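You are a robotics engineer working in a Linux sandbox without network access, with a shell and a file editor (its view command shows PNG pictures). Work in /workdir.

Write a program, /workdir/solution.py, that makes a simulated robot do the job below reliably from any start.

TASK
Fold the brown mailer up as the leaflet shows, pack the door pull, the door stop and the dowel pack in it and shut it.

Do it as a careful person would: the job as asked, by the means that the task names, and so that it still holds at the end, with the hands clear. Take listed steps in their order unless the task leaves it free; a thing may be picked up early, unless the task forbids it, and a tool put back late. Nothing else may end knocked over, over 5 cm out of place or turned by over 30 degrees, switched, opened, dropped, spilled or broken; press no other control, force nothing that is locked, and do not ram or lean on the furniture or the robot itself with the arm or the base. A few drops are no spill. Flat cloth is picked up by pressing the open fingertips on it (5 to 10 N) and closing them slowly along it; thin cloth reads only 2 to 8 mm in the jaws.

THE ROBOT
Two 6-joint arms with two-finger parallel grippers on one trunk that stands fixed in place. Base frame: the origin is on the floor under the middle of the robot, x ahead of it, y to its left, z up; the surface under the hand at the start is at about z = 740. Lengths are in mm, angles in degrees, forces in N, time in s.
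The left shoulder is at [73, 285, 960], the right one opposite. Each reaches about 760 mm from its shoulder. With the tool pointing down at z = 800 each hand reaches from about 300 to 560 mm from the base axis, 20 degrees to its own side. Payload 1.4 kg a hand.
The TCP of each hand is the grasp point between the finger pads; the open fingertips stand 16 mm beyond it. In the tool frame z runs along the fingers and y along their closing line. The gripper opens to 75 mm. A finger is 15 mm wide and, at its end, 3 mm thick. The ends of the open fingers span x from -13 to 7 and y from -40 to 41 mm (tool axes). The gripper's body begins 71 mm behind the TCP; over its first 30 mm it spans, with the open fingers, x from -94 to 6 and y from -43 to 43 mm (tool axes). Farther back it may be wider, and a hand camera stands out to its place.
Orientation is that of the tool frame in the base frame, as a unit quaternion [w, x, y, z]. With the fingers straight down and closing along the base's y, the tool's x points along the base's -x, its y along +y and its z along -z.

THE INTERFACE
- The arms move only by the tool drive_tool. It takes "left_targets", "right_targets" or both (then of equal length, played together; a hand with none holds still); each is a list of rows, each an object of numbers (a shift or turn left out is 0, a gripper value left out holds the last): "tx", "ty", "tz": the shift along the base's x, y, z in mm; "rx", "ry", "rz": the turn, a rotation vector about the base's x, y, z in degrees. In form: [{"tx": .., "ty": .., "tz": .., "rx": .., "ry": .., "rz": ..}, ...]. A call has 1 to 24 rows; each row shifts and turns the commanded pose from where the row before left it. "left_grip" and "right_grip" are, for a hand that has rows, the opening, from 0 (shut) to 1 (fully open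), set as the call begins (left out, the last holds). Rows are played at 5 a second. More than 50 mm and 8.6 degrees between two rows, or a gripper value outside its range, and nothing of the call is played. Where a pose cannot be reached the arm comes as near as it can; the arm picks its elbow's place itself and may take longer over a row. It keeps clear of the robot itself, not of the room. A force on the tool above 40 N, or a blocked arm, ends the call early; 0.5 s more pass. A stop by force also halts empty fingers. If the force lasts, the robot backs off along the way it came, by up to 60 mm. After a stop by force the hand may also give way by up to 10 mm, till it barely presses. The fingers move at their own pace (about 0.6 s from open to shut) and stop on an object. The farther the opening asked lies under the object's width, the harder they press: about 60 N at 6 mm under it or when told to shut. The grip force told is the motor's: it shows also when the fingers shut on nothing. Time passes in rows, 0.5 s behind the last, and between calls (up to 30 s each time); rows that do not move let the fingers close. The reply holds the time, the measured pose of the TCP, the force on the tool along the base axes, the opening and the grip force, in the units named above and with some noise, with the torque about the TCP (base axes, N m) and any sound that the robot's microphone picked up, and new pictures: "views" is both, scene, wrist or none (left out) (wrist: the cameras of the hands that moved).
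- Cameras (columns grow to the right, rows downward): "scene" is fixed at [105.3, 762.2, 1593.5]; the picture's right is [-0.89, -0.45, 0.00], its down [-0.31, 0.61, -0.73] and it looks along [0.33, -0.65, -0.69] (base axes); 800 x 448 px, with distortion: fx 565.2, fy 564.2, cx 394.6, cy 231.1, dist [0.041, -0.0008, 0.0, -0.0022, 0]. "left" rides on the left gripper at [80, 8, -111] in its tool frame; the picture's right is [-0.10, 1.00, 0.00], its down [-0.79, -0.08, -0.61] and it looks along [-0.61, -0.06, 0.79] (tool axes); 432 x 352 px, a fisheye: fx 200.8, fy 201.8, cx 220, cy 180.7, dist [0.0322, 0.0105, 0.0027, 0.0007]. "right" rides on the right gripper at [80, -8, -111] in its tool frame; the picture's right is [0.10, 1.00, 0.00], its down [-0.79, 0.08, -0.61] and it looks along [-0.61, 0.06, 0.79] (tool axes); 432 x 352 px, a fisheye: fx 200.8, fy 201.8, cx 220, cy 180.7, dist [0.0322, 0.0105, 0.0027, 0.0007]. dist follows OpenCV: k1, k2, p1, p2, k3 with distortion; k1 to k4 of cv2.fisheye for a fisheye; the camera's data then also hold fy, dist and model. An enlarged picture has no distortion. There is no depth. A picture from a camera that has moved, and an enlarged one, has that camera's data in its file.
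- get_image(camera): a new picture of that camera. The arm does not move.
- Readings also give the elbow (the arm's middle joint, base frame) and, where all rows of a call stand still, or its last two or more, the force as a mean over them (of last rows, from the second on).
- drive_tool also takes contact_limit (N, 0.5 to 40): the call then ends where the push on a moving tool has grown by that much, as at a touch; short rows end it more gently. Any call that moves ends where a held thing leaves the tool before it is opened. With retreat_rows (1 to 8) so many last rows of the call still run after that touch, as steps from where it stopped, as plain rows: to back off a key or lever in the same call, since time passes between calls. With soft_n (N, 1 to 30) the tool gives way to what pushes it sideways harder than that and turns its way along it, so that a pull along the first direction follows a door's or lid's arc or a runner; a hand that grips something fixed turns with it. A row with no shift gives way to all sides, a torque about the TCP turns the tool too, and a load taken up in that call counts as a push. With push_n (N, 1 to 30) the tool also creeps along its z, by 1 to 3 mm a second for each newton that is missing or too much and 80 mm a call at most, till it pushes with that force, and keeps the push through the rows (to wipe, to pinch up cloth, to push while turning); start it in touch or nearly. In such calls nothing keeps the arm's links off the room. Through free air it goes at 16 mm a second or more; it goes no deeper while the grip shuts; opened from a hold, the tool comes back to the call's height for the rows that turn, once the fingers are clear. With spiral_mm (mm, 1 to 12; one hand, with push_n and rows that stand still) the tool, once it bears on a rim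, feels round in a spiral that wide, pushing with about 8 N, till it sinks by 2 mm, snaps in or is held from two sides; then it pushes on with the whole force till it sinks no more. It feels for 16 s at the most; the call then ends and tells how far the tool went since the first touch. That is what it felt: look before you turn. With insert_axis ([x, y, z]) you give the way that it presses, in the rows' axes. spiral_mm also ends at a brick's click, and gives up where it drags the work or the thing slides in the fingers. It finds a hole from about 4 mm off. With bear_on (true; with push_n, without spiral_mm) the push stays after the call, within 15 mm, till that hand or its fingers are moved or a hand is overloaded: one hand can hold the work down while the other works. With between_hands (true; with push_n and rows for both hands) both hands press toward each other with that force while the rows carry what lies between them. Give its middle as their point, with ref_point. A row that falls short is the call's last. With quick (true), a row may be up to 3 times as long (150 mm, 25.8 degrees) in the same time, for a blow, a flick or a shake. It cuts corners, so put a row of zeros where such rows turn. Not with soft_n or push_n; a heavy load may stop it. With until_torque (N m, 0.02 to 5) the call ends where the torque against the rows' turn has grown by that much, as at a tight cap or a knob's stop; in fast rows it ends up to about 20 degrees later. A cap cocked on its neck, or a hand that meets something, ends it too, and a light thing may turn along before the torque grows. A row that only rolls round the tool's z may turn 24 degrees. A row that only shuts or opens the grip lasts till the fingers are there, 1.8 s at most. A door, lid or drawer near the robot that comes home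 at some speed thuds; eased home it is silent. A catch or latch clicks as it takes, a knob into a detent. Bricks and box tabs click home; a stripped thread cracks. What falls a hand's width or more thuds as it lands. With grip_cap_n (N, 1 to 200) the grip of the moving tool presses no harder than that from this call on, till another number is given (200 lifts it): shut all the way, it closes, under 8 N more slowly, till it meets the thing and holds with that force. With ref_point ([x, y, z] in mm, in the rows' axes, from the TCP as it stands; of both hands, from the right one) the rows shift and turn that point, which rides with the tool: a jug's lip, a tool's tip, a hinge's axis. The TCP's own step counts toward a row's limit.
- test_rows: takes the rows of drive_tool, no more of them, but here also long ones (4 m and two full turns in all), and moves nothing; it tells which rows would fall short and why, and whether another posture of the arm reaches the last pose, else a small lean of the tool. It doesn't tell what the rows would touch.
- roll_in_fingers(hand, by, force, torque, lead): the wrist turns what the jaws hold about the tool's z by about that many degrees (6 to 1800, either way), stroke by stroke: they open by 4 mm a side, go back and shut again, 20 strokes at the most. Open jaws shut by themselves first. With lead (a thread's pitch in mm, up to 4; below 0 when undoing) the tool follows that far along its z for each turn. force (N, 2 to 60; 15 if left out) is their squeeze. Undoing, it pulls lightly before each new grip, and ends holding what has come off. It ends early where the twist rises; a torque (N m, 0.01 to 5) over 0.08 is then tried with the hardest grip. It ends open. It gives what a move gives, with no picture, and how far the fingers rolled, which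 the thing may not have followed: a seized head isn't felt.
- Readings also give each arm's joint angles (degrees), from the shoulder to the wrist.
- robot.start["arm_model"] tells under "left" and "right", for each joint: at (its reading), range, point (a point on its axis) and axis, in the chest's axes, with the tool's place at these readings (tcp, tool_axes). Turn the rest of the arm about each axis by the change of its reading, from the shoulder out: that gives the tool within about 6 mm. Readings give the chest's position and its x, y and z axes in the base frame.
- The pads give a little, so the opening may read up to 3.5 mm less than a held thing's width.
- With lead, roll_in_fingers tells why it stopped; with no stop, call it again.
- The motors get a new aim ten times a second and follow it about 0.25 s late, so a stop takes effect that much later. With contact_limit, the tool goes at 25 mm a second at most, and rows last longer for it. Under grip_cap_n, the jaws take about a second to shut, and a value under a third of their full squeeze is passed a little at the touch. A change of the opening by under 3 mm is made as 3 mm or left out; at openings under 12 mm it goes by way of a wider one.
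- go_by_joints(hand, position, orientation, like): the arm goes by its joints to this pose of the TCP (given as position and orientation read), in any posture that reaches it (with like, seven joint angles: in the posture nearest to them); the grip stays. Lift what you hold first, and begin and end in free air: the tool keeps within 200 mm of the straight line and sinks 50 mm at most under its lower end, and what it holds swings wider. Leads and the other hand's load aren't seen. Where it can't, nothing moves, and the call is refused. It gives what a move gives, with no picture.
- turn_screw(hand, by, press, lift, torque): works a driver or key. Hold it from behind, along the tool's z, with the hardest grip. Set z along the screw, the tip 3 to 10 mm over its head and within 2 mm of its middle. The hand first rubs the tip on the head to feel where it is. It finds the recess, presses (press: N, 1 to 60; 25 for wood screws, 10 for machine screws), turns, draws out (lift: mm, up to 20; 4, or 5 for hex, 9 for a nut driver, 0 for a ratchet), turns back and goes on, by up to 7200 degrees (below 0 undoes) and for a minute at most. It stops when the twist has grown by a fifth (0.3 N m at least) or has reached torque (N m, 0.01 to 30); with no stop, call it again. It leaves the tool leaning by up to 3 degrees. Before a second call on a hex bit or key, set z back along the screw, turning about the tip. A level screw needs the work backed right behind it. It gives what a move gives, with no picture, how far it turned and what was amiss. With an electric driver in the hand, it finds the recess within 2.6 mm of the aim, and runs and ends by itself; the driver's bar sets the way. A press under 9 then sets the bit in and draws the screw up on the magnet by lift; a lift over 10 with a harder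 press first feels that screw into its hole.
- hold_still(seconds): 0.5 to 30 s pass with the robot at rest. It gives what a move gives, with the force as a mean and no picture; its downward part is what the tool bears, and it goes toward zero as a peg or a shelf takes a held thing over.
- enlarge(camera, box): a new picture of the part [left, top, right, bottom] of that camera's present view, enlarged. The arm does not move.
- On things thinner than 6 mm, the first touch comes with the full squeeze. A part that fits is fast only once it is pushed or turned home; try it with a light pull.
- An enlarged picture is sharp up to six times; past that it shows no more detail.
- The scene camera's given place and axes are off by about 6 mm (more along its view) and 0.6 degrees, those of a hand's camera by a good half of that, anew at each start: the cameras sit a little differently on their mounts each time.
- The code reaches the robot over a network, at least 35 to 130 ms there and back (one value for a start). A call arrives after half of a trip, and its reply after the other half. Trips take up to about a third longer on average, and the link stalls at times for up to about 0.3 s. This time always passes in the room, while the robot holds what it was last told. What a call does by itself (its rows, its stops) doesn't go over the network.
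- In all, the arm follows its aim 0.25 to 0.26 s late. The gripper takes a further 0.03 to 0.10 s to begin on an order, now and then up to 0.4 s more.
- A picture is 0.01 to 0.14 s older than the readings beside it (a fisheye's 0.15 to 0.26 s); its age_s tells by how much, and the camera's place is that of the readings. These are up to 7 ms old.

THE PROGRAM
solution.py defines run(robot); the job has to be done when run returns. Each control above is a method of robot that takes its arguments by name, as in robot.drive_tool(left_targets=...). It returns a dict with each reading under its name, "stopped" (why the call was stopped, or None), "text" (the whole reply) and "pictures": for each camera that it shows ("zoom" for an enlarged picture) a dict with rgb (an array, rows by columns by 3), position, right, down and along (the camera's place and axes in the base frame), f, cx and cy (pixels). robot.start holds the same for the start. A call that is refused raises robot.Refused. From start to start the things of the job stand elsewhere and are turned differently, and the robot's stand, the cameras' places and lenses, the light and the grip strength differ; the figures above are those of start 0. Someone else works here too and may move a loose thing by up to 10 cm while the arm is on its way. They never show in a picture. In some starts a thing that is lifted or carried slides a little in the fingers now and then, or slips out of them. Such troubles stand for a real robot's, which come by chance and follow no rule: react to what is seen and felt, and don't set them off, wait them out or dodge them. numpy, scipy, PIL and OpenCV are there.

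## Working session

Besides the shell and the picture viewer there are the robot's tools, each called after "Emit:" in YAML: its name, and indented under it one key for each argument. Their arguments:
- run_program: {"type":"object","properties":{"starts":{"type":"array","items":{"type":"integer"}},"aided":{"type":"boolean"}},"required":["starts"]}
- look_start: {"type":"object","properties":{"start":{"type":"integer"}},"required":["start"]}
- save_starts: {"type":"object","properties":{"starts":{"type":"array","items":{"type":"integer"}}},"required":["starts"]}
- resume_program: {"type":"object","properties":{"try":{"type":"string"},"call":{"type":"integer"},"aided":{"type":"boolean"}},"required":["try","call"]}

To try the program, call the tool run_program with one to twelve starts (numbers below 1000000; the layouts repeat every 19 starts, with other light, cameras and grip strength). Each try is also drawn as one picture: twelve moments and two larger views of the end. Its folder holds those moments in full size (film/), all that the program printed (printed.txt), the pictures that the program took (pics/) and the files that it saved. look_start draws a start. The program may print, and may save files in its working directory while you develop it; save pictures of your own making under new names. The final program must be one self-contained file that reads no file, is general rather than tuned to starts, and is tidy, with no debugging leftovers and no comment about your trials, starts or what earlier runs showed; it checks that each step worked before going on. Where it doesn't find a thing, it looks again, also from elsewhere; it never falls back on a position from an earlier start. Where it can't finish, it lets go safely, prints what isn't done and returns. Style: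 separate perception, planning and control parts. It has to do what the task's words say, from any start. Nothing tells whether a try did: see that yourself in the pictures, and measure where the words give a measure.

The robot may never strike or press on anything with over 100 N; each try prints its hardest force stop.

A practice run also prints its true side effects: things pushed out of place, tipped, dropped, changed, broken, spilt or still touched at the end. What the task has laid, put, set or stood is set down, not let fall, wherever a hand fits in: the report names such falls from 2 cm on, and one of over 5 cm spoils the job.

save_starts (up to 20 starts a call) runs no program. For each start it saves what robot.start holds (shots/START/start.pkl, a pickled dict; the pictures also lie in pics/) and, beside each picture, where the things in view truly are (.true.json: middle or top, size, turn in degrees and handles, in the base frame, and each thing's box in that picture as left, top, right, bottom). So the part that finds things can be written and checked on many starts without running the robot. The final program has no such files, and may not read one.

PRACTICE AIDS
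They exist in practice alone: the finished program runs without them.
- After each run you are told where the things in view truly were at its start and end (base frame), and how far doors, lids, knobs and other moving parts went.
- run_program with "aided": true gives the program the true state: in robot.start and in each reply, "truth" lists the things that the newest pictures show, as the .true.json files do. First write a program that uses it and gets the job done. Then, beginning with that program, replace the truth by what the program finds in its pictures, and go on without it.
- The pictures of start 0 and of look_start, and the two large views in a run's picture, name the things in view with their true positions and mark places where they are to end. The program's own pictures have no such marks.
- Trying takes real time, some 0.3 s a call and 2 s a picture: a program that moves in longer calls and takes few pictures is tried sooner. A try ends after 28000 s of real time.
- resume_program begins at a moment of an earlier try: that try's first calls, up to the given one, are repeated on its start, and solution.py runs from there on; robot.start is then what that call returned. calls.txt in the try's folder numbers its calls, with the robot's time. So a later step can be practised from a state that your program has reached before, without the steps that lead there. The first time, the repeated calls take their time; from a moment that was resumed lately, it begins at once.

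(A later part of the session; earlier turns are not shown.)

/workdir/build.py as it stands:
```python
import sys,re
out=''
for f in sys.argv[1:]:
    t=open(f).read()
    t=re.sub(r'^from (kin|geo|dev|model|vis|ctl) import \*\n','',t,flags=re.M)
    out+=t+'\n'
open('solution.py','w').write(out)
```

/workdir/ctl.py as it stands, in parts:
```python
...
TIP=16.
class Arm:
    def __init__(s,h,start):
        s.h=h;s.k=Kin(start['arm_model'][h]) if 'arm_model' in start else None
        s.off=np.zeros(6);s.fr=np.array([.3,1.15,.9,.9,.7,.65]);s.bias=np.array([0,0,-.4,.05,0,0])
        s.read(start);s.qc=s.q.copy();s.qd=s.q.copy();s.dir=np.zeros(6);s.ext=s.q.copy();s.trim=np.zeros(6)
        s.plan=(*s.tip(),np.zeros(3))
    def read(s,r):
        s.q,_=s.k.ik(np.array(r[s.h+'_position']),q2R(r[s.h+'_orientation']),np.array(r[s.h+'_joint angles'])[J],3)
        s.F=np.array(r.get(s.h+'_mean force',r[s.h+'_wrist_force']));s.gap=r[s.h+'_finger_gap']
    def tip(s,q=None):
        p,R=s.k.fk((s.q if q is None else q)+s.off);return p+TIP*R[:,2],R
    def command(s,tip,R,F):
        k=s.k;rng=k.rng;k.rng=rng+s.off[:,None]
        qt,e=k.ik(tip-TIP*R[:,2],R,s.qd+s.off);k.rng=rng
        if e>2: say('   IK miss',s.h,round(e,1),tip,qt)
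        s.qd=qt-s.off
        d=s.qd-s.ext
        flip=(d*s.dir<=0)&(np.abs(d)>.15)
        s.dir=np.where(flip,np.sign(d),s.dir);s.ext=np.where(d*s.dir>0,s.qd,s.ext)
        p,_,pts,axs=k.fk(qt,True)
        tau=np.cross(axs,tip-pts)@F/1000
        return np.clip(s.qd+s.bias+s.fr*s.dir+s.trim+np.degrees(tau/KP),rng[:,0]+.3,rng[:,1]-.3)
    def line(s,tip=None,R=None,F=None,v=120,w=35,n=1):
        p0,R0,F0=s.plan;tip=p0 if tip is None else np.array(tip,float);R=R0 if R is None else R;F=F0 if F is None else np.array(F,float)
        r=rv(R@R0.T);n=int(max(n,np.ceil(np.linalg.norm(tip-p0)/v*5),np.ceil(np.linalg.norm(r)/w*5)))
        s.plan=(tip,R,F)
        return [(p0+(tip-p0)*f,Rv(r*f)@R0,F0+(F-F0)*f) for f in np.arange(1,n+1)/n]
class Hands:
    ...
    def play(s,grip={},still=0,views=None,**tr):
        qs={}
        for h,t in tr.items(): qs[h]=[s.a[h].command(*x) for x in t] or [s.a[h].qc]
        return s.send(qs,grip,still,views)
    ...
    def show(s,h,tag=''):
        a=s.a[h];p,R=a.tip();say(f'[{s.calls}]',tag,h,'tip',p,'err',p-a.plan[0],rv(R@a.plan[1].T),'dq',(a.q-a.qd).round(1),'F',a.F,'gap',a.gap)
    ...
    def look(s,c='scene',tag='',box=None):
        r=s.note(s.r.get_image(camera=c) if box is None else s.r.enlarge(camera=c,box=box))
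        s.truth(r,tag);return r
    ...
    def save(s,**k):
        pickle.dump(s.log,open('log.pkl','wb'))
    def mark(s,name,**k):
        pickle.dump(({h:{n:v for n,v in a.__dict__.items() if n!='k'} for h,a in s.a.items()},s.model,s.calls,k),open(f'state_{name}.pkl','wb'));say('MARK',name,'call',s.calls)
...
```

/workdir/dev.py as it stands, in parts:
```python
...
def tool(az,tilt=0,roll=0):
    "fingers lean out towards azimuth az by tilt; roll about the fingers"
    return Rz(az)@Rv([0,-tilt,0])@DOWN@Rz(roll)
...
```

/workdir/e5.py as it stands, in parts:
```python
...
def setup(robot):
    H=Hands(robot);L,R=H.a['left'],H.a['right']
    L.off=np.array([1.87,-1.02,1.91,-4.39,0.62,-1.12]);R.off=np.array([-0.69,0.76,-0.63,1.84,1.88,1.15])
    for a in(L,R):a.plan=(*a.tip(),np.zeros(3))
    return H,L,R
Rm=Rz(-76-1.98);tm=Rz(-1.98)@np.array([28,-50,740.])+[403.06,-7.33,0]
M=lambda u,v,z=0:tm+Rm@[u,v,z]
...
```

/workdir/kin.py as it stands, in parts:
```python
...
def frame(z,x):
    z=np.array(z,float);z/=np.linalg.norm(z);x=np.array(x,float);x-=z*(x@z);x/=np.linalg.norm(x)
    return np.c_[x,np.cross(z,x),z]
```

Emit:
run_program:
  starts: [17]
  aided: true

```text
start 17: the program ran to its end; ended at 29 s after 25 calls; force stops 0; side effects: fittings is still touched; picture: runs/010_start17/film.png
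truly, at the start (base frame, mm): brown mailer middle [428.0, -50.0, 741.0], turned -76.0 degrees; door pull middle [460.0, 273.0, 748.0], turned -46.0 degrees; brown mailer inside top [432.0, -50.0, 743.0], turned -76.0 degrees; door stop middle [317.0, -288.0, 748.0], turned 139.0 degrees; dowel pack middle [668.0, -311.0, 748.0], turned 138.0 degrees; brown mailer left front ear middle [300.0, 56.0, 741.0], turned to -0.0 degrees (shut 90.0, open 0.0); brown mailer left wall top middle [385.0, 129.0, 741.0], turned to 0.0 degrees (shut 90.0, open 0.0); brown mailer left outer wall middle [394.0, 90.0, 741.0], turned to 0.0 degrees (shut 90.0, open 0.0); brown mailer left inner wall middle [375.0, 167.0, 741.0], turned to 0.0 degrees (shut 90.0, open 0.0); brown mailer front wall middle [331.0, -74.0, 741.0], turned to 0.0 degrees (shut 90.0, open 0.0); brown mailer left back ear middle [493.0, 103.0, 741.0], turned to 0.0 degrees (shut 90.0, open 0.0); brown mailer right front ear middle [363.0, -204.0, 741.0], turned to -0.0 degrees (shut 90.0, open 0.0); brown mailer back wall middle [526.0, -27.0, 741.0], turned to -0.0 degrees (shut 90.0, open 0.0); brown mailer right outer wall middle [462.0, -191.0, 741.0], turned to 0.0 degrees (shut 90.0, open 0.0); brown mailer right wall top middle [472.0, -230.0, 741.0], turned to 0.0 degrees (shut 90.0, open 0.0); brown mailer left lid wing middle [593.0, 118.0, 741.0], turned to 0.0 degrees (shut 90.0, open 0.0)
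truly, at the end (base frame, mm): brown mailer middle [429.0, -50.0, 741.0], turned -76.0 degrees; door pull middle [460.0, 273.0, 748.0], turned -46.0 degrees; brown mailer inside top [433.0, -49.0, 743.0], turned -76.0 degrees; door stop middle [317.0, -288.0, 748.0], turned 139.0 degrees; dowel pack middle [668.0, -311.0, 748.0], turned 138.0 degrees; brown mailer left outer wall middle [394.0, 90.0, 742.0], turned to 0.0 degrees (shut 90.0, open 0.0); brown mailer left wall top middle [384.0, 129.0, 742.0], turned to -0.0 degrees (shut 90.0, open 0.0); brown mailer left front ear middle [300.0, 56.0, 742.0], turned to 0.0 degrees (shut 90.0, open 0.0); brown mailer right front ear middle [365.0, -204.0, 742.0], turned to 0.0 degrees (shut 90.0, open 0.0); brown mailer front wall middle [331.0, -74.0, 741.0], turned to 0.0 degrees (shut 90.0, open 0.0); brown mailer left back ear middle [493.0, 103.0, 742.0], turned to 0.0 degrees (shut 90.0, open 0.0); brown mailer left inner wall middle [375.0, 167.0, 742.0], turned to -0.0 degrees (shut 90.0, open 0.0); brown mailer back wall middle [527.0, -26.0, 741.0], turned to 0.0 degrees (shut 90.0, open 0.0); brown mailer right outer wall middle [464.0, -191.0, 741.0], turned to -0.0 degrees (shut 90.0, open 0.0); brown mailer right wall top middle [473.0, -230.0, 741.0], turned to 0.0 degrees (shut 90.0, open 0.0); brown mailer right inner wall middle [483.0, -268.0, 741.0], turned to -0.0 degrees (shut 90.0, open 0.0)
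truly, parts that move: brown mailer left front ear turns from 90 (shut) to 0 (open) degrees: -0 at the start, -0 to -0 on the way, 0 at the end; brown mailer left wall top turns from 90 (shut) to 0 (open) degrees: 0 at the start, 0 to 0 on the way, -0 at the end; brown mailer left outer wall turns from 90 (shut) to 0 (open) degrees: 0 at the start, 0 to 0 on the way, 0 at the end; brown mailer left inner wall turns from 90 (shut) to 0 (open) degrees: 0 at the start, 0 to 0 on the way, -0 at the end; brown mailer front wall turns from 90 (shut) to 0 (open) degrees: 0 at the start, 0 to 0 on the way, 0 at the end; brown mailer left back ear turns from 90 (shut) to 0 (open) degrees: 0 at the start, 0 to 0 on the way, 0 at the end; brown mailer right front ear turns from 90 (shut) to 0 (open) degrees: -0 at the start, -0 to -0 on the way, 0 at the end; brown mailer back wall turns from 90 (shut) to 0 (open) degrees: -0 at the start, -0 to -0 on the way, 0 at the end
```

```bash
cd /workdir; cat $(ls -d runs/* | tail -1)/dbg.txt | cut -c1-200
```

```text
[2] press left tip [398.2  25.  743.1] err [-3.6  2.2  0.1] [ 0.8  0.6 -0.2] dq [ 0.2 -0.1 -0.1  1.2  0.2 -0.1] F [ 0.2  0.8 19.1] gap 0.0
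[3]  right tip [ 297.4 -169.   747.1] err [ 0.  -0.8 -0.9] [-0.2  0.2 -0.1] dq [-0.1  0.3 -0.1  0.1  0.1  0. ] F [ 0.6 -0.8  2. ] gap 0.0
[4] table right tip [ 296.5 -169.2  740. ] err [-0.8 -1.   0. ] [-0.2  0.3 -0.1] dq [-0.1  0.  -0.1  0.4  0.   0. ] F [ 0.1 -1.2  7.9] gap 0.0
[5] edge right tip [ 316.3 -164.   743. ] err [9.2 2.1 3. ] [-0.1 -1.3  0.1] dq [-0.   0.  -1.2 -0.   0.7 -0.2] F [-3.4 -1.   2. ] gap 0.0
[6]  TRUTH [([429.0, -50.0, 741.0], -76.0, 0)] Louter=0 Rfrontear=0 front=-0 Lwalltop=-0 Lfrontear=0 Lbackear=0 Linner=-0 back=0 Router=-0 Rwalltop=0 Rinner=0
MARK edge call 6
[7] 5 right tip [ 333.6 -157.2  754. ] err [25.3  8.7  7.7] [ 1.1 -4.8 -0.1] dq [ 0.  -0.5 -1.6 -2.7  1.3 -0.2] F [-0.5 -0.4 -2.1] gap 0.0
[8] 10 right tip [ 336.7 -155.3  759.6] err [27.6 10.3  7.1] [ 1.5 -5.8 -0.1] dq [ 0.1 -0.6 -1.  -4.2  1.3 -0.1] F [-0.8  0.4 -2.1] gap 0.0
[9] 15 right tip [ 337.8 -155.1  764.8] err [27.3 10.3  6.2] [ 1.4 -5.6 -0.1] dq [ 0.2 -0.3 -1.2 -4.1  1.4 -0.1] F [-0.3  0.6 -1.4] gap 0.0
[10]  TRUTH [([429.0, -50.0, 741.0], -76.0, 0)] Louter=0 Rfrontear=0 front=0 Lwalltop=-0 Lfrontear=0 Lbackear=0 Linner=-0 Router=-0 back=0 Rwalltop=0 Rinner=0
[11] 20 right tip [ 337.8 -155.4  770.1] err [25.5  9.6  5.5] [ 1.4 -5.3  0.1] dq [ 0.2 -0.3 -1.  -4.1  1.2 -0.3] F [ 0.   0.6 -1.6] gap 0.0
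[12] 25 right tip [ 338.6 -155.5  776.2] err [24.   9.   5.8] [ 1.6 -4.7 -0.1] dq [-0.1 -0.2 -1.1 -3.5  0.8 -0.2] F [-0.2  0.6 -0.5] gap 0.0
[13] 30 right tip [ 339.4 -154.9  780. ] err [21.9  8.9  4. ] [ 1.5 -4.4  0. ] dq [ 0.  -0.  -0.9 -3.6  0.6 -0.2] F [-0.3  0.1 -2. ] gap 0.0
[14]  TRUTH [([429.0, -50.0, 741.0], -76.0, 0)] Louter=0 Rfrontear=0 front=0 Lwalltop=-0 Lfrontear=0 Lbackear=0 Linner=-0 Router=-0 back=0 Rwalltop=0 Rinner=0
[15] 35 right tip [ 340.4 -154.8  784.7] err [19.6  8.3  3.4] [ 1.5 -4.1  0. ] dq [ 0.1 -0.1 -0.6 -3.6  0.6 -0.1] F [ 0.1  0.1 -1.8] gap 0.0
[16] 40 right tip [ 341.5 -154.8  789. ] err [16.9  7.6  2.7] [ 1.2 -3.7  0. ] dq [ 0.2 -0.1 -0.4 -3.3  0.6  0. ] F [-0.3 -0.2 -2.2] gap 0.0
[17] 45 right tip [ 344.4 -154.9  792.8] err [15.7  6.5  1.8] [ 1.2 -3.5 -0.2] dq [ 0.1 -0.1 -0.2 -3.3  0.5  0.2] F [-1.   0.3 -1.2] gap 0.0
[18]  TRUTH [([429.0, -50.0, 741.0], -76.0, 0)] Louter=0 Rfrontear=0 Lwalltop=-0 Lfrontear=0 front=0 Lbackear=0 Linner=-0 Router=-0 back=0 Rwalltop=0 Rinner=-0
[19] 50 right tip [ 346.1 -155.1  795.6] err [12.9  5.4  0.4] [ 0.9 -2.7 -0.1] dq [ 0.1  0.2 -0.4 -2.6  0.4  0.1] F [-2.3  0.1 -0.3] gap 0.0
[20] 55 right tip [ 348.6 -155.5  798.2] err [10.5  4.  -0.8] [ 0.8 -2.3  0.1] dq [-0.   0.2  0.1 -2.7  0.2 -0.2] F [-2.9 -0.4 -0.9] gap 0.0
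[21] 60 right tip [ 352.2 -154.5  800.8] err [ 8.9  3.9 -1.6] [ 0.6 -2.   0.2] dq [ 0.1  0.3  0.  -2.4  0.4 -0.2] F [-2.8  0.4 -0.5] gap 0.0
[22]  TRUTH [([429.0, -50.0, 741.0], -76.0, 0)] Louter=0 Rfrontear=0 Lwalltop=-0 Lfrontear=0 front=0 Lbackear=0 Linner=-0 Router=-0 back=0 Rwalltop=0 Rinner=-0
[24] released TRUTH [([429.0, -50.0, 741.0], -76.0, 0)] Louter=0 Lwalltop=-0 Lfrontear=0 Rfrontear=0 front=0 Lbackear=0 Linner=-0 back=0 Router=-0 Rwalltop=0 Rinner=-0
[25]  TRUTH [([429.0, -50.0, 741.0], -76.0, 0)] Louter=0 Lwalltop=-0 Lfrontear=0 Rfrontear=0 front=0 Lbackear=0 Linner=-0 back=0 Router=-0 Rwalltop=0 Rinner=-0
```

```bash
cd /workdir; python3 - <<'E'
t=open('ctl.py').read()
t=t.replace("s.off=np.zeros(6);","s.pt=np.array([0,0,TIP]);s.off=np.zeros(6);")
t=t.replace("return p+TIP*R[:,2],R","return p+R@s.pt,R").replace("tip-TIP*R[:,2]","tip-R@s.pt")
t=t.replace("    def command(s,","    def use(s,pt):\n        p,R,F=s.plan;pt=np.array(pt,float);s.plan=(p+R@(pt-s.pt),R,F);s.pt=pt\n    def command(s,")
open('ctl.py','w').write(t)
t=open('e5.py').read()
open('s17.py','w').write(t[:t.index('def run')])
E
cat > e7.py <<'E'
def run(robot):
    H,L,R=setup(robot)
    H.play(left=L.line(M(-85,-10,80),tool(-60,20,0)),right=R.line([280,-250,850],tool(20,0,0)),grip={'left':0,'right':0},still=1)
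    H.play(left=L.line(M(-85,-10,3),v=60)+L.line(F=[0,0,-15],n=3),still=2);H.show('left','press')
    for tilt,g in((15,1),):
        t=np.radians(tilt);Rt=frame(Rm@[0,np.sin(t),-np.cos(t)],Rm@[1,0,0])
        sg=-np.sign(Rt[:,1]@Rm[:,1]);R.use([0,sg*g*37.5,16])
        H.play(right=R.line(M(80,-150,60),Rt)+R.line(M(80,-150,8),v=50),grip={'right':g},still=1);H.show('right')
        H.play(right=R.line(M(80,-150,0),v=20)+R.line(F=[0,0,-1],n=2),still=2);H.show('right','table')
        H.play(right=R.line(M(80,-136.5,0),v=15),still=2);H.show('right','edge')
        H.play(right=R.line(F=Rm@[0,3,-1],n=2),still=2);H.show('right','edge')
        H.look('right')
        H.mark('edge')
        for a in list(range(0,10,2))+list(range(10,61,10)):
            t=np.radians(a);d=np.array([0,-np.cos(t),np.sin(t)])
            H.play(right=R.line(M(80,-64,0)+Rm@d*72.5,F=Rm@d*-3,n=2),still=1);H.show('right',a)
            if a%20==10:H.look('right')
        H.play(right=R.line(R.plan[0]+Rm@[0,-30,0],F=[0,0,0]),still=3);H.look('right','released');H.look('scene')
    H.save()
E
cat > b.sh <<'E'
python3 build.py kin.py geo.py dev.py model.py ctl.py "$@"
E
cat > d.sh <<'E'
cat $(ls -d runs/* | tail -1)/dbg.txt | cut -c1-${1:-200}
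E
sh b.sh s17.py e7.py
```

```text
(no output)
```

Emit:
run_program:
  starts: [17]
  aided: true

```text
start 17: the program ran to its end; ended at 31 s after 24 calls; force stops 0; side effects: fittings is still touched; picture: runs/011_start17/film.png
truly, at the start (base frame, mm): brown mailer middle [428.0, -50.0, 741.0], turned -76.0 degrees; door pull middle [460.0, 273.0, 748.0], turned -46.0 degrees; brown mailer inside top [432.0, -50.0, 743.0], turned -76.0 degrees; door stop middle [317.0, -288.0, 748.0], turned 139.0 degrees; dowel pack middle [668.0, -311.0, 748.0], turned 138.0 degrees; brown mailer left front ear middle [300.0, 56.0, 741.0], turned to -0.0 degrees (shut 90.0, open 0.0); brown mailer left wall top middle [385.0, 129.0, 741.0], turned to 0.0 degrees (shut 90.0, open 0.0); brown mailer left outer wall middle [394.0, 90.0, 741.0], turned to 0.0 degrees (shut 90.0, open 0.0); brown mailer left inner wall middle [375.0, 167.0, 741.0], turned to 0.0 degrees (shut 90.0, open 0.0); brown mailer front wall middle [331.0, -74.0, 741.0], turned to 0.0 degrees (shut 90.0, open 0.0); brown mailer left back ear middle [493.0, 103.0, 741.0], turned to 0.0 degrees (shut 90.0, open 0.0); brown mailer right front ear middle [363.0, -204.0, 741.0], turned to -0.0 degrees (shut 90.0, open 0.0); brown mailer back wall middle [526.0, -27.0, 741.0], turned to -0.0 degrees (shut 90.0, open 0.0); brown mailer right outer wall middle [462.0, -191.0, 741.0], turned to 0.0 degrees (shut 90.0, open 0.0); brown mailer right wall top middle [472.0, -230.0, 741.0], turned to 0.0 degrees (shut 90.0, open 0.0); brown mailer left lid wing middle [593.0, 118.0, 741.0], turned to 0.0 degrees (shut 90.0, open 0.0)
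truly, at the end (base frame, mm): brown mailer middle [430.0, -50.0, 741.0], turned -76.0 degrees; door pull middle [460.0, 273.0, 748.0], turned -46.0 degrees; brown mailer inside top [434.0, -49.0, 743.0], turned -76.0 degrees; door stop middle [317.0, -288.0, 748.0], turned 139.0 degrees; dowel pack middle [668.0, -311.0, 748.0], turned 138.0 degrees; brown mailer left outer wall middle [394.0, 90.0, 741.0], turned to 0.0 degrees (shut 90.0, open 0.0); brown mailer left wall top middle [384.0, 129.0, 742.0], turned to -0.0 degrees (shut 90.0, open 0.0); brown mailer left front ear middle [300.0, 55.0, 741.0], turned to 0.0 degrees (shut 90.0, open 0.0); brown mailer right front ear middle [367.0, -204.0, 742.0], turned to -0.0 degrees (shut 90.0, open 0.0); brown mailer front wall middle [333.0, -75.0, 741.0], turned to 0.0 degrees (shut 90.0, open 0.0); brown mailer left back ear middle [493.0, 104.0, 742.0], turned to 0.0 degrees (shut 90.0, open 0.0); brown mailer left inner wall middle [374.0, 167.0, 742.0], turned to -0.0 degrees (shut 90.0, open 0.0); brown mailer right outer wall middle [466.0, -191.0, 741.0], turned to -0.0 degrees (shut 90.0, open 0.0); brown mailer back wall middle [527.0, -25.0, 741.0], turned to -0.0 degrees (shut 90.0, open 0.0); brown mailer right wall top middle [476.0, -229.0, 741.0], turned to -0.0 degrees (shut 90.0, open 0.0); brown mailer right inner wall middle [485.0, -267.0, 741.0], turned to 0.0 degrees (shut 90.0, open 0.0)
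truly, parts that move: brown mailer left front ear turns from 90 (shut) to 0 (open) degrees: -0 at the start, -0 to -0 on the way, 0 at the end; brown mailer left wall top turns from 90 (shut) to 0 (open) degrees: 0 at the start, 0 to 0 on the way, -0 at the end; brown mailer left outer wall turns from 90 (shut) to 0 (open) degrees: 0 at the start, 0 to 0 on the way, 0 at the end; brown mailer left inner wall turns from 90 (shut) to 0 (open) degrees: 0 at the start, 0 to 0 on the way, -0 at the end; brown mailer front wall turns from 90 (shut) to 0 (open) degrees: 0 at the start, 0 to 0.1 on the way, 0 at the end; brown mailer left back ear turns from 90 (shut) to 0 (open) degrees: 0 at the start, 0 to 0 on the way, 0 at the end; brown mailer right front ear turns from 90 (shut) to 0 (open) degrees: -0 at the start, -0 to -0 on the way, -0 at the end; brown mailer back wall turns from 90 (shut) to 0 (open) degrees: -0 at the start, -0 to -0 on the way, -0 at the end
```

```bash
cd /workdir; sh d.sh
```

```text
[2] press left tip [397.9  25.1 743. ] err [-4.   2.3  0. ] [ 1.   0.7 -0.2] dq [ 0.2 -0.  -0.2  1.3  0.3 -0.1] F [-0.   0.8 18.6] gap 0.0
[3]  right tip [ 298.1 -168.9  746.4] err [-1.2 -1.1 -1.6] [-0.2  0.1  0. ] dq [ 0.   0.2  0.3 -0.3  0.1 -0. ] F [ 0.9 -0.5  1.1] gap 75.0
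[4] table right tip [ 298.5 -169.   739.8] err [-0.7 -1.2 -0.2] [-0.3  0.2  0.1] dq [-0.   0.   0.   0.2  0.1 -0.1] F [-1.2  0.8  5.5] gap 75.0
[5] edge right tip [ 299.4 -170.1  739.8] err [-13.1  -5.2  -0.2] [-1.3  2.8  0. ] dq [ 0.3 -0.1 -0.   3.2 -0.6  0.5] F [-4.3 -1.1  4.2] gap 75.0
[6] edge right tip [ 313.6 -162.2  741.8] err [1.1 2.7 1.8] [0.1 0.5 0.4] dq [ 0.1  0.1 -1.   1.2 -0.4 -0.3] F [-3.8 -1.7  0.9] gap 75.0
[7]  TRUTH [([429.0, -50.0, 741.0], -76.0, 0)] Louter=0 Rfrontear=-0 front=0 Lwalltop=-0 Lfrontear=0 Lbackear=0 Router=0 Linner=-0 back=-0 Rwalltop=0 Rinner=0
MARK edge call 7
[8] 0 right tip [ 313.8 -162.3  742. ] err [1.3 2.7 2. ] [-0.1  0.5  0.4] dq [ 0.1  0.2 -1.2  1.4 -0.3 -0.2] F [-4.  -0.9  0.6] gap 75.0
[9] 2 right tip [ 314.5 -162.   742.8] err [2.  3.  0.3] [0.1 0.3 0.4] dq [ 0.1  0.5 -1.   0.7 -0.3 -0.2] F [-2.7 -0.3 -3. ] gap 75.0
[10] 4 right tip [ 333.3 -149.8  752.8] err [20.7 15.1  7.8] [ 2.4 -3.4  0.5] dq [ 0.  -0.3 -1.9 -2.1  0.  -0.5] F [-0.4  0.8 -1.6] gap 75.0
[11] 6 right tip [ 335.5 -149.1  756.2] err [22.7 15.8  8.6] [ 2.7 -4.   0.5] dq [-0.  -0.4 -1.7 -2.7  0.1 -0.6] F [ 0.5  0.  -1.1] gap 75.0
[12] 8 right tip [ 336.8 -148.1  758.2] err [23.6 16.7  8.2] [ 2.9 -4.3  0.5] dq [ 0.  -0.3 -1.6 -3.3  0.1 -0.5] F [-0.4  1.2 -2.1] gap 75.0
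[13] 10 right tip [ 338.2 -147.   761. ] err [24.7 17.8  8.4] [ 3.3 -4.8  0.6] dq [ 0.  -0.5 -1.3 -4.   0.1 -0.6] F [ 0.6  0.4 -1.6] gap 75.0
[14]  TRUTH [([430.0, -50.0, 741.0], -76.0, 0)] Louter=0 front=0 Rfrontear=-0 Lwalltop=-0 Lfrontear=0 Lbackear=0 Router=-0 Linner=-0 back=-0 Rwalltop=0 Rinner=0
[15] 20 right tip [ 337.9 -149.2  771.4] err [21.2 14.8  6.6] [ 2.7 -4.2  0.4] dq [ 0.  -0.3 -1.1 -3.7  0.2 -0.5] F [-0.5 -0.3 -1.6] gap 75.0
[16] 30 right tip [ 340.7 -150.1  781.1] err [18.7 12.8  4.9] [ 2.3 -3.6  0.4] dq [ 0.   0.  -1.  -3.3  0.2 -0.4] F [-0.7  0.6 -1.9] gap 75.0
[17]  TRUTH [([430.0, -50.0, 741.0], -76.0, 0)] Louter=0 Rfrontear=-0 Lwalltop=-0 front=0 Lfrontear=0 Lbackear=0 Router=-0 Linner=-0 back=-0 Rwalltop=0 Rinner=0
[18] 40 right tip [ 344.1 -151.3  790.5] err [15.1 10.1  3.9] [ 1.8 -3.1  0.6] dq [ 0.1 -0.1 -0.7 -2.9  0.2 -0.6] F [-1.   0.8 -1.1] gap 75.0
[19] 50 right tip [ 350.1 -151.8  799. ] err [12.3  7.8  3.5] [ 1.4 -2.6  0.5] dq [ 0.1 -0.2 -0.5 -2.4  0.2 -0.5] F [-0.5 -0.5 -0.8] gap 75.0
[20]  TRUTH [([430.0, -50.0, 741.0], -76.0, 0)] Louter=0 Lwalltop=-0 Lfrontear=0 Rfrontear=-0 front=0 Lbackear=0 Router=-0 Linner=-0 back=-0 Rwalltop=-0 Rinner=0
[21] 60 right tip [ 354.6 -152.1  800.7] err [ 6.7  5.3 -2. ] [ 1.1 -1.3  0.4] dq [ 0.   0.4  0.1 -2.2 -0.2 -0.3] F [-2.1 -0.8  0.2] gap 75.0
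[23] released TRUTH [([430.0, -50.0, 741.0], -76.0, 0)] Louter=0 Lwalltop=-0 Lfrontear=0 Rfrontear=-0 front=0 Lbackear=0 Linner=-0 Router=-0 back=-0 Rwalltop=-0 Rinner=0
[24]  TRUTH [([430.0, -50.0, 741.0], -76.0, 0)] Louter=0 Lwalltop=-0 Lfrontear=0 Rfrontear=-0 front=0 Lbackear=0 Linner=-0 Router=-0 back=-0 Rwalltop=-0 Rinner=0
```

```bash
cd /workdir; ls; cat ctl.py; cat s17.py; cat e7.py
```

```text
a1.py
a2.py
b.sh
build.py
ctl.py
d.sh
dev.py
e1.py
e2.py
e3.py
e4.py
e5.py
e6.py
e7.py
geo.py
kin.py
model.py
mont.py
pics
runs
s17.py
shots
solution.py
start0
tmp
vis.py
from dev import *
from model import *
from geo import *
_dbg=[]
def say(*a):
    with open('dbg.txt','a') as f: print(*a,file=f)
KP=np.array([80,80,80,10,10,10.])
TIP=16.
class Arm:
    def __init__(s,h,start):
        s.h=h;s.k=Kin(start['arm_model'][h]) if 'arm_model' in start else None
        s.pt=np.array([0,0,TIP]);s.off=np.zeros(6);s.fr=np.array([.3,1.15,.9,.9,.7,.65]);s.bias=np.array([0,0,-.4,.05,0,0])
        s.read(start);s.qc=s.q.copy();s.qd=s.q.copy();s.dir=np.zeros(6);s.ext=s.q.copy();s.trim=np.zeros(6)
        s.plan=(*s.tip(),np.zeros(3))
    def read(s,r):
        s.q,_=s.k.ik(np.array(r[s.h+'_position']),q2R(r[s.h+'_orientation']),np.array(r[s.h+'_joint angles'])[J],3)
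        s.F=np.array(r.get(s.h+'_mean force',r[s.h+'_wrist_force']));s.gap=r[s.h+'_finger_gap']
    def tip(s,q=None):
        p,R=s.k.fk((s.q if q is None else q)+s.off);return p+R@s.pt,R
    def use(s,pt):
        p,R,F=s.plan;pt=np.array(pt,float);s.plan=(p+R@(pt-s.pt),R,F);s.pt=pt
    def command(s,tip,R,F):
        k=s.k;rng=k.rng;k.rng=rng+s.off[:,None]
        qt,e=k.ik(tip-R@s.pt,R,s.qd+s.off);k.rng=rng
        if e>2: say('   IK miss',s.h,round(e,1),tip,qt)
        s.qd=qt-s.off
        d=s.qd-s.ext
        flip=(d*s.dir<=0)&(np.abs(d)>.15)
        s.dir=np.where(flip,np.sign(d),s.dir);s.ext=np.where(d*s.dir>0,s.qd,s.ext)
        p,_,pts,axs=k.fk(qt,True)
        tau=np.cross(axs,tip-pts)@F/1000
        return np.clip(s.qd+s.bias+s.fr*s.dir+s.trim+np.degrees(tau/KP),rng[:,0]+.3,rng[:,1]-.3)
    def line(s,tip=None,R=None,F=None,v=120,w=35,n=1):
        p0,R0,F0=s.plan;tip=p0 if tip is None else np.array(tip,float);R=R0 if R is None else R;F=F0 if F is None else np.array(F,float)
        r=rv(R@R0.T);n=int(max(n,np.ceil(np.linalg.norm(tip-p0)/v*5),np.ceil(np.linalg.norm(r)/w*5)))
        s.plan=(tip,R,F)
        return [(p0+(tip-p0)*f,Rv(r*f)@R0,F0+(F-F0)*f) for f in np.arange(1,n+1)/n]
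class Hands:
    def __init__(s,robot):
        s.r=robot;s.model=robot.start['arm_model'];s.a={h:Arm(h,robot.start) for h in('left','right')};s.log=[];s.calls=0
    def note(s,r):
        s.calls+=1
        if 'left_position' in r:
            for a in s.a.values():a.read(r)
            s.t=r['t']
        if r.get('pictures'): s.log.append(dict(r,q={h:a.q for h,a in s.a.items()},call=s.calls))
        if 'sound' in r['text'] or 'click' in r['text']: say('   SOUND',[l for l in r['text'].split('\n') if 'sound' in l or 'click' in l])
        return r
    def play(s,grip={},still=0,views=None,**tr):
        qs={}
        for h,t in tr.items(): qs[h]=[s.a[h].command(*x) for x in t] or [s.a[h].qc]
        return s.send(qs,grip,still,views)
    def send(s,qs,grip={},still=0,views=None,**kw):
        n=max(len(q) for q in qs.values())+still;rows={h:[] for h in qs}
        for i in range(n):
            d={}
            for h,q in qs.items():
                a=s.a[h];p0,R0=a.k.fk(a.qc);a.qc=q[min(i,len(q)-1)];p1,R1=a.k.fk(a.qc);d[h]=np.r_[p1-p0,rv(R1@R0.T)]
            m=max(1,int(np.ceil(max(max(np.linalg.norm(x[:3])/48,np.linalg.norm(x[3:])/8.4) for x in d.values()))))
            for h in qs: rows[h]+=[dict(zip(['tx','ty','tz','rx','ry','rz'],map(float,d[h]/m)))]*m
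        N=len(next(iter(rows.values())))
        for i in range(0,N,24):
            k={h+'_targets':rows[h][i:i+24] for h in rows};k.update({h+'_grip':g for h,g in grip.items()});k.update(kw)
            if views and i+24>=N:k['views']=views
            r=s.note(s.r.drive_tool(**k))
            if r['stopped'] or 'short' in r['text']: say('   STOP',r['stopped'],[l for l in r['text'].split('\n') if 'short' in l])
        return r
    def show(s,h,tag=''):
        a=s.a[h];p,R=a.tip();say(f'[{s.calls}]',tag,h,'tip',p,'err',p-a.plan[0],rv(R@a.plan[1].T),'dq',(a.q-a.qd).round(1),'F',a.F,'gap',a.gap)
    def settle(s,h,tol=1.5,n=3):
        a=s.a[h]
        for i in range(n):
            if np.linalg.norm(a.tip()[0]-a.plan[0])<tol:break
            e=a.qd-a.q;move=np.abs(e)>.1;same=e*a.dir>0
            qc=np.where(move,np.where(same,a.qc+e,a.qc+e+2*a.fr*np.sign(e)*np.where(a.dir==0,.5,1)),a.qc)
            a.dir=np.where(move,np.sign(e),a.dir);a.ext=a.qd.copy()
            s.send({h:[qc]},still=1)
    def look(s,c='scene',tag='',box=None):
        r=s.note(s.r.get_image(camera=c) if box is None else s.r.enlarge(camera=c,box=box))
        s.truth(r,tag);return r
    def truth(s,r,tag=''):
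        T=r.get('truth',[]);short=lambda n:n.replace('brown mailer ','').replace('left ','L').replace('right ','R').replace(' wall','').replace(' ','')
        say(f'[{s.calls}]',tag,'TRUTH',[(t['centre'],t['yaw'],t['tilt']) for t in T if t['name']=='brown mailer'],' '.join(f"{short(t['name'])}={t['now']:.0f}" for t in T if 'now' in t))
    def save(s,**k):
        pickle.dump(s.log,open('log.pkl','wb'))
    def mark(s,name,**k):
        pickle.dump(({h:{n:v for n,v in a.__dict__.items() if n!='k'} for h,a in s.a.items()},s.model,s.calls,k),open(f'state_{name}.pkl','wb'));say('MARK',name,'call',s.calls)
def resume(robot,path):
    H=Hands.__new__(Hands);H.r=robot;H.log=[];A,H.model,H.calls,k=pickle.load(open(path,'rb'));H.a={}
    for h in A: a=H.a[h]=Arm.__new__(Arm);a.__dict__.update(A[h]);a.k=Kin(H.model[h])
    return H,k
from ctl import *
def setup(robot):
    H=Hands(robot);L,R=H.a['left'],H.a['right']
    L.off=np.array([1.87,-1.02,1.91,-4.39,0.62,-1.12]);R.off=np.array([-0.69,0.76,-0.63,1.84,1.88,1.15])
    for a in(L,R):a.plan=(*a.tip(),np.zeros(3))
    return H,L,R
Rm=Rz(-76-1.98);tm=Rz(-1.98)@np.array([28,-50,740.])+[403.06,-7.33,0]
M=lambda u,v,z=0:tm+Rm@[u,v,z]
def run(robot):
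    H,L,R=setup(robot)
    H.play(left=L.line(M(-85,-10,80),tool(-60,20,0)),right=R.line([280,-250,850],tool(20,0,0)),grip={'left':0,'right':0},still=1)
    H.play(left=L.line(M(-85,-10,3),v=60)+L.line(F=[0,0,-15],n=3),still=2);H.show('left','press')
    for tilt,g in((15,1),):
        t=np.radians(tilt);Rt=frame(Rm@[0,np.sin(t),-np.cos(t)],Rm@[1,0,0])
        sg=-np.sign(Rt[:,1]@Rm[:,1]);R.use([0,sg*g*37.5,16])
        H.play(right=R.line(M(80,-150,60),Rt)+R.line(M(80,-150,8),v=50),grip={'right':g},still=1);H.show('right')
        H.play(right=R.line(M(80,-150,0),v=20)+R.line(F=[0,0,-1],n=2),still=2);H.show('right','table')
        H.play(right=R.line(M(80,-136.5,0),v=15),still=2);H.show('right','edge')
        H.play(right=R.line(F=Rm@[0,3,-1],n=2),still=2);H.show('right','edge')
        H.look('right')
        H.mark('edge')
        for a in list(range(0,10,2))+list(range(10,61,10)):
            t=np.radians(a);d=np.array([0,-np.cos(t),np.sin(t)])
            H.play(right=R.line(M(80,-64,0)+Rm@d*72.5,F=Rm@d*-3,n=2),still=1);H.show('right',a)
            if a%20==10:H.look('right')
        H.play(right=R.line(R.plan[0]+Rm@[0,-30,0],F=[0,0,0]),still=3);H.look('right','released');H.look('scene')
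    H.save()
```

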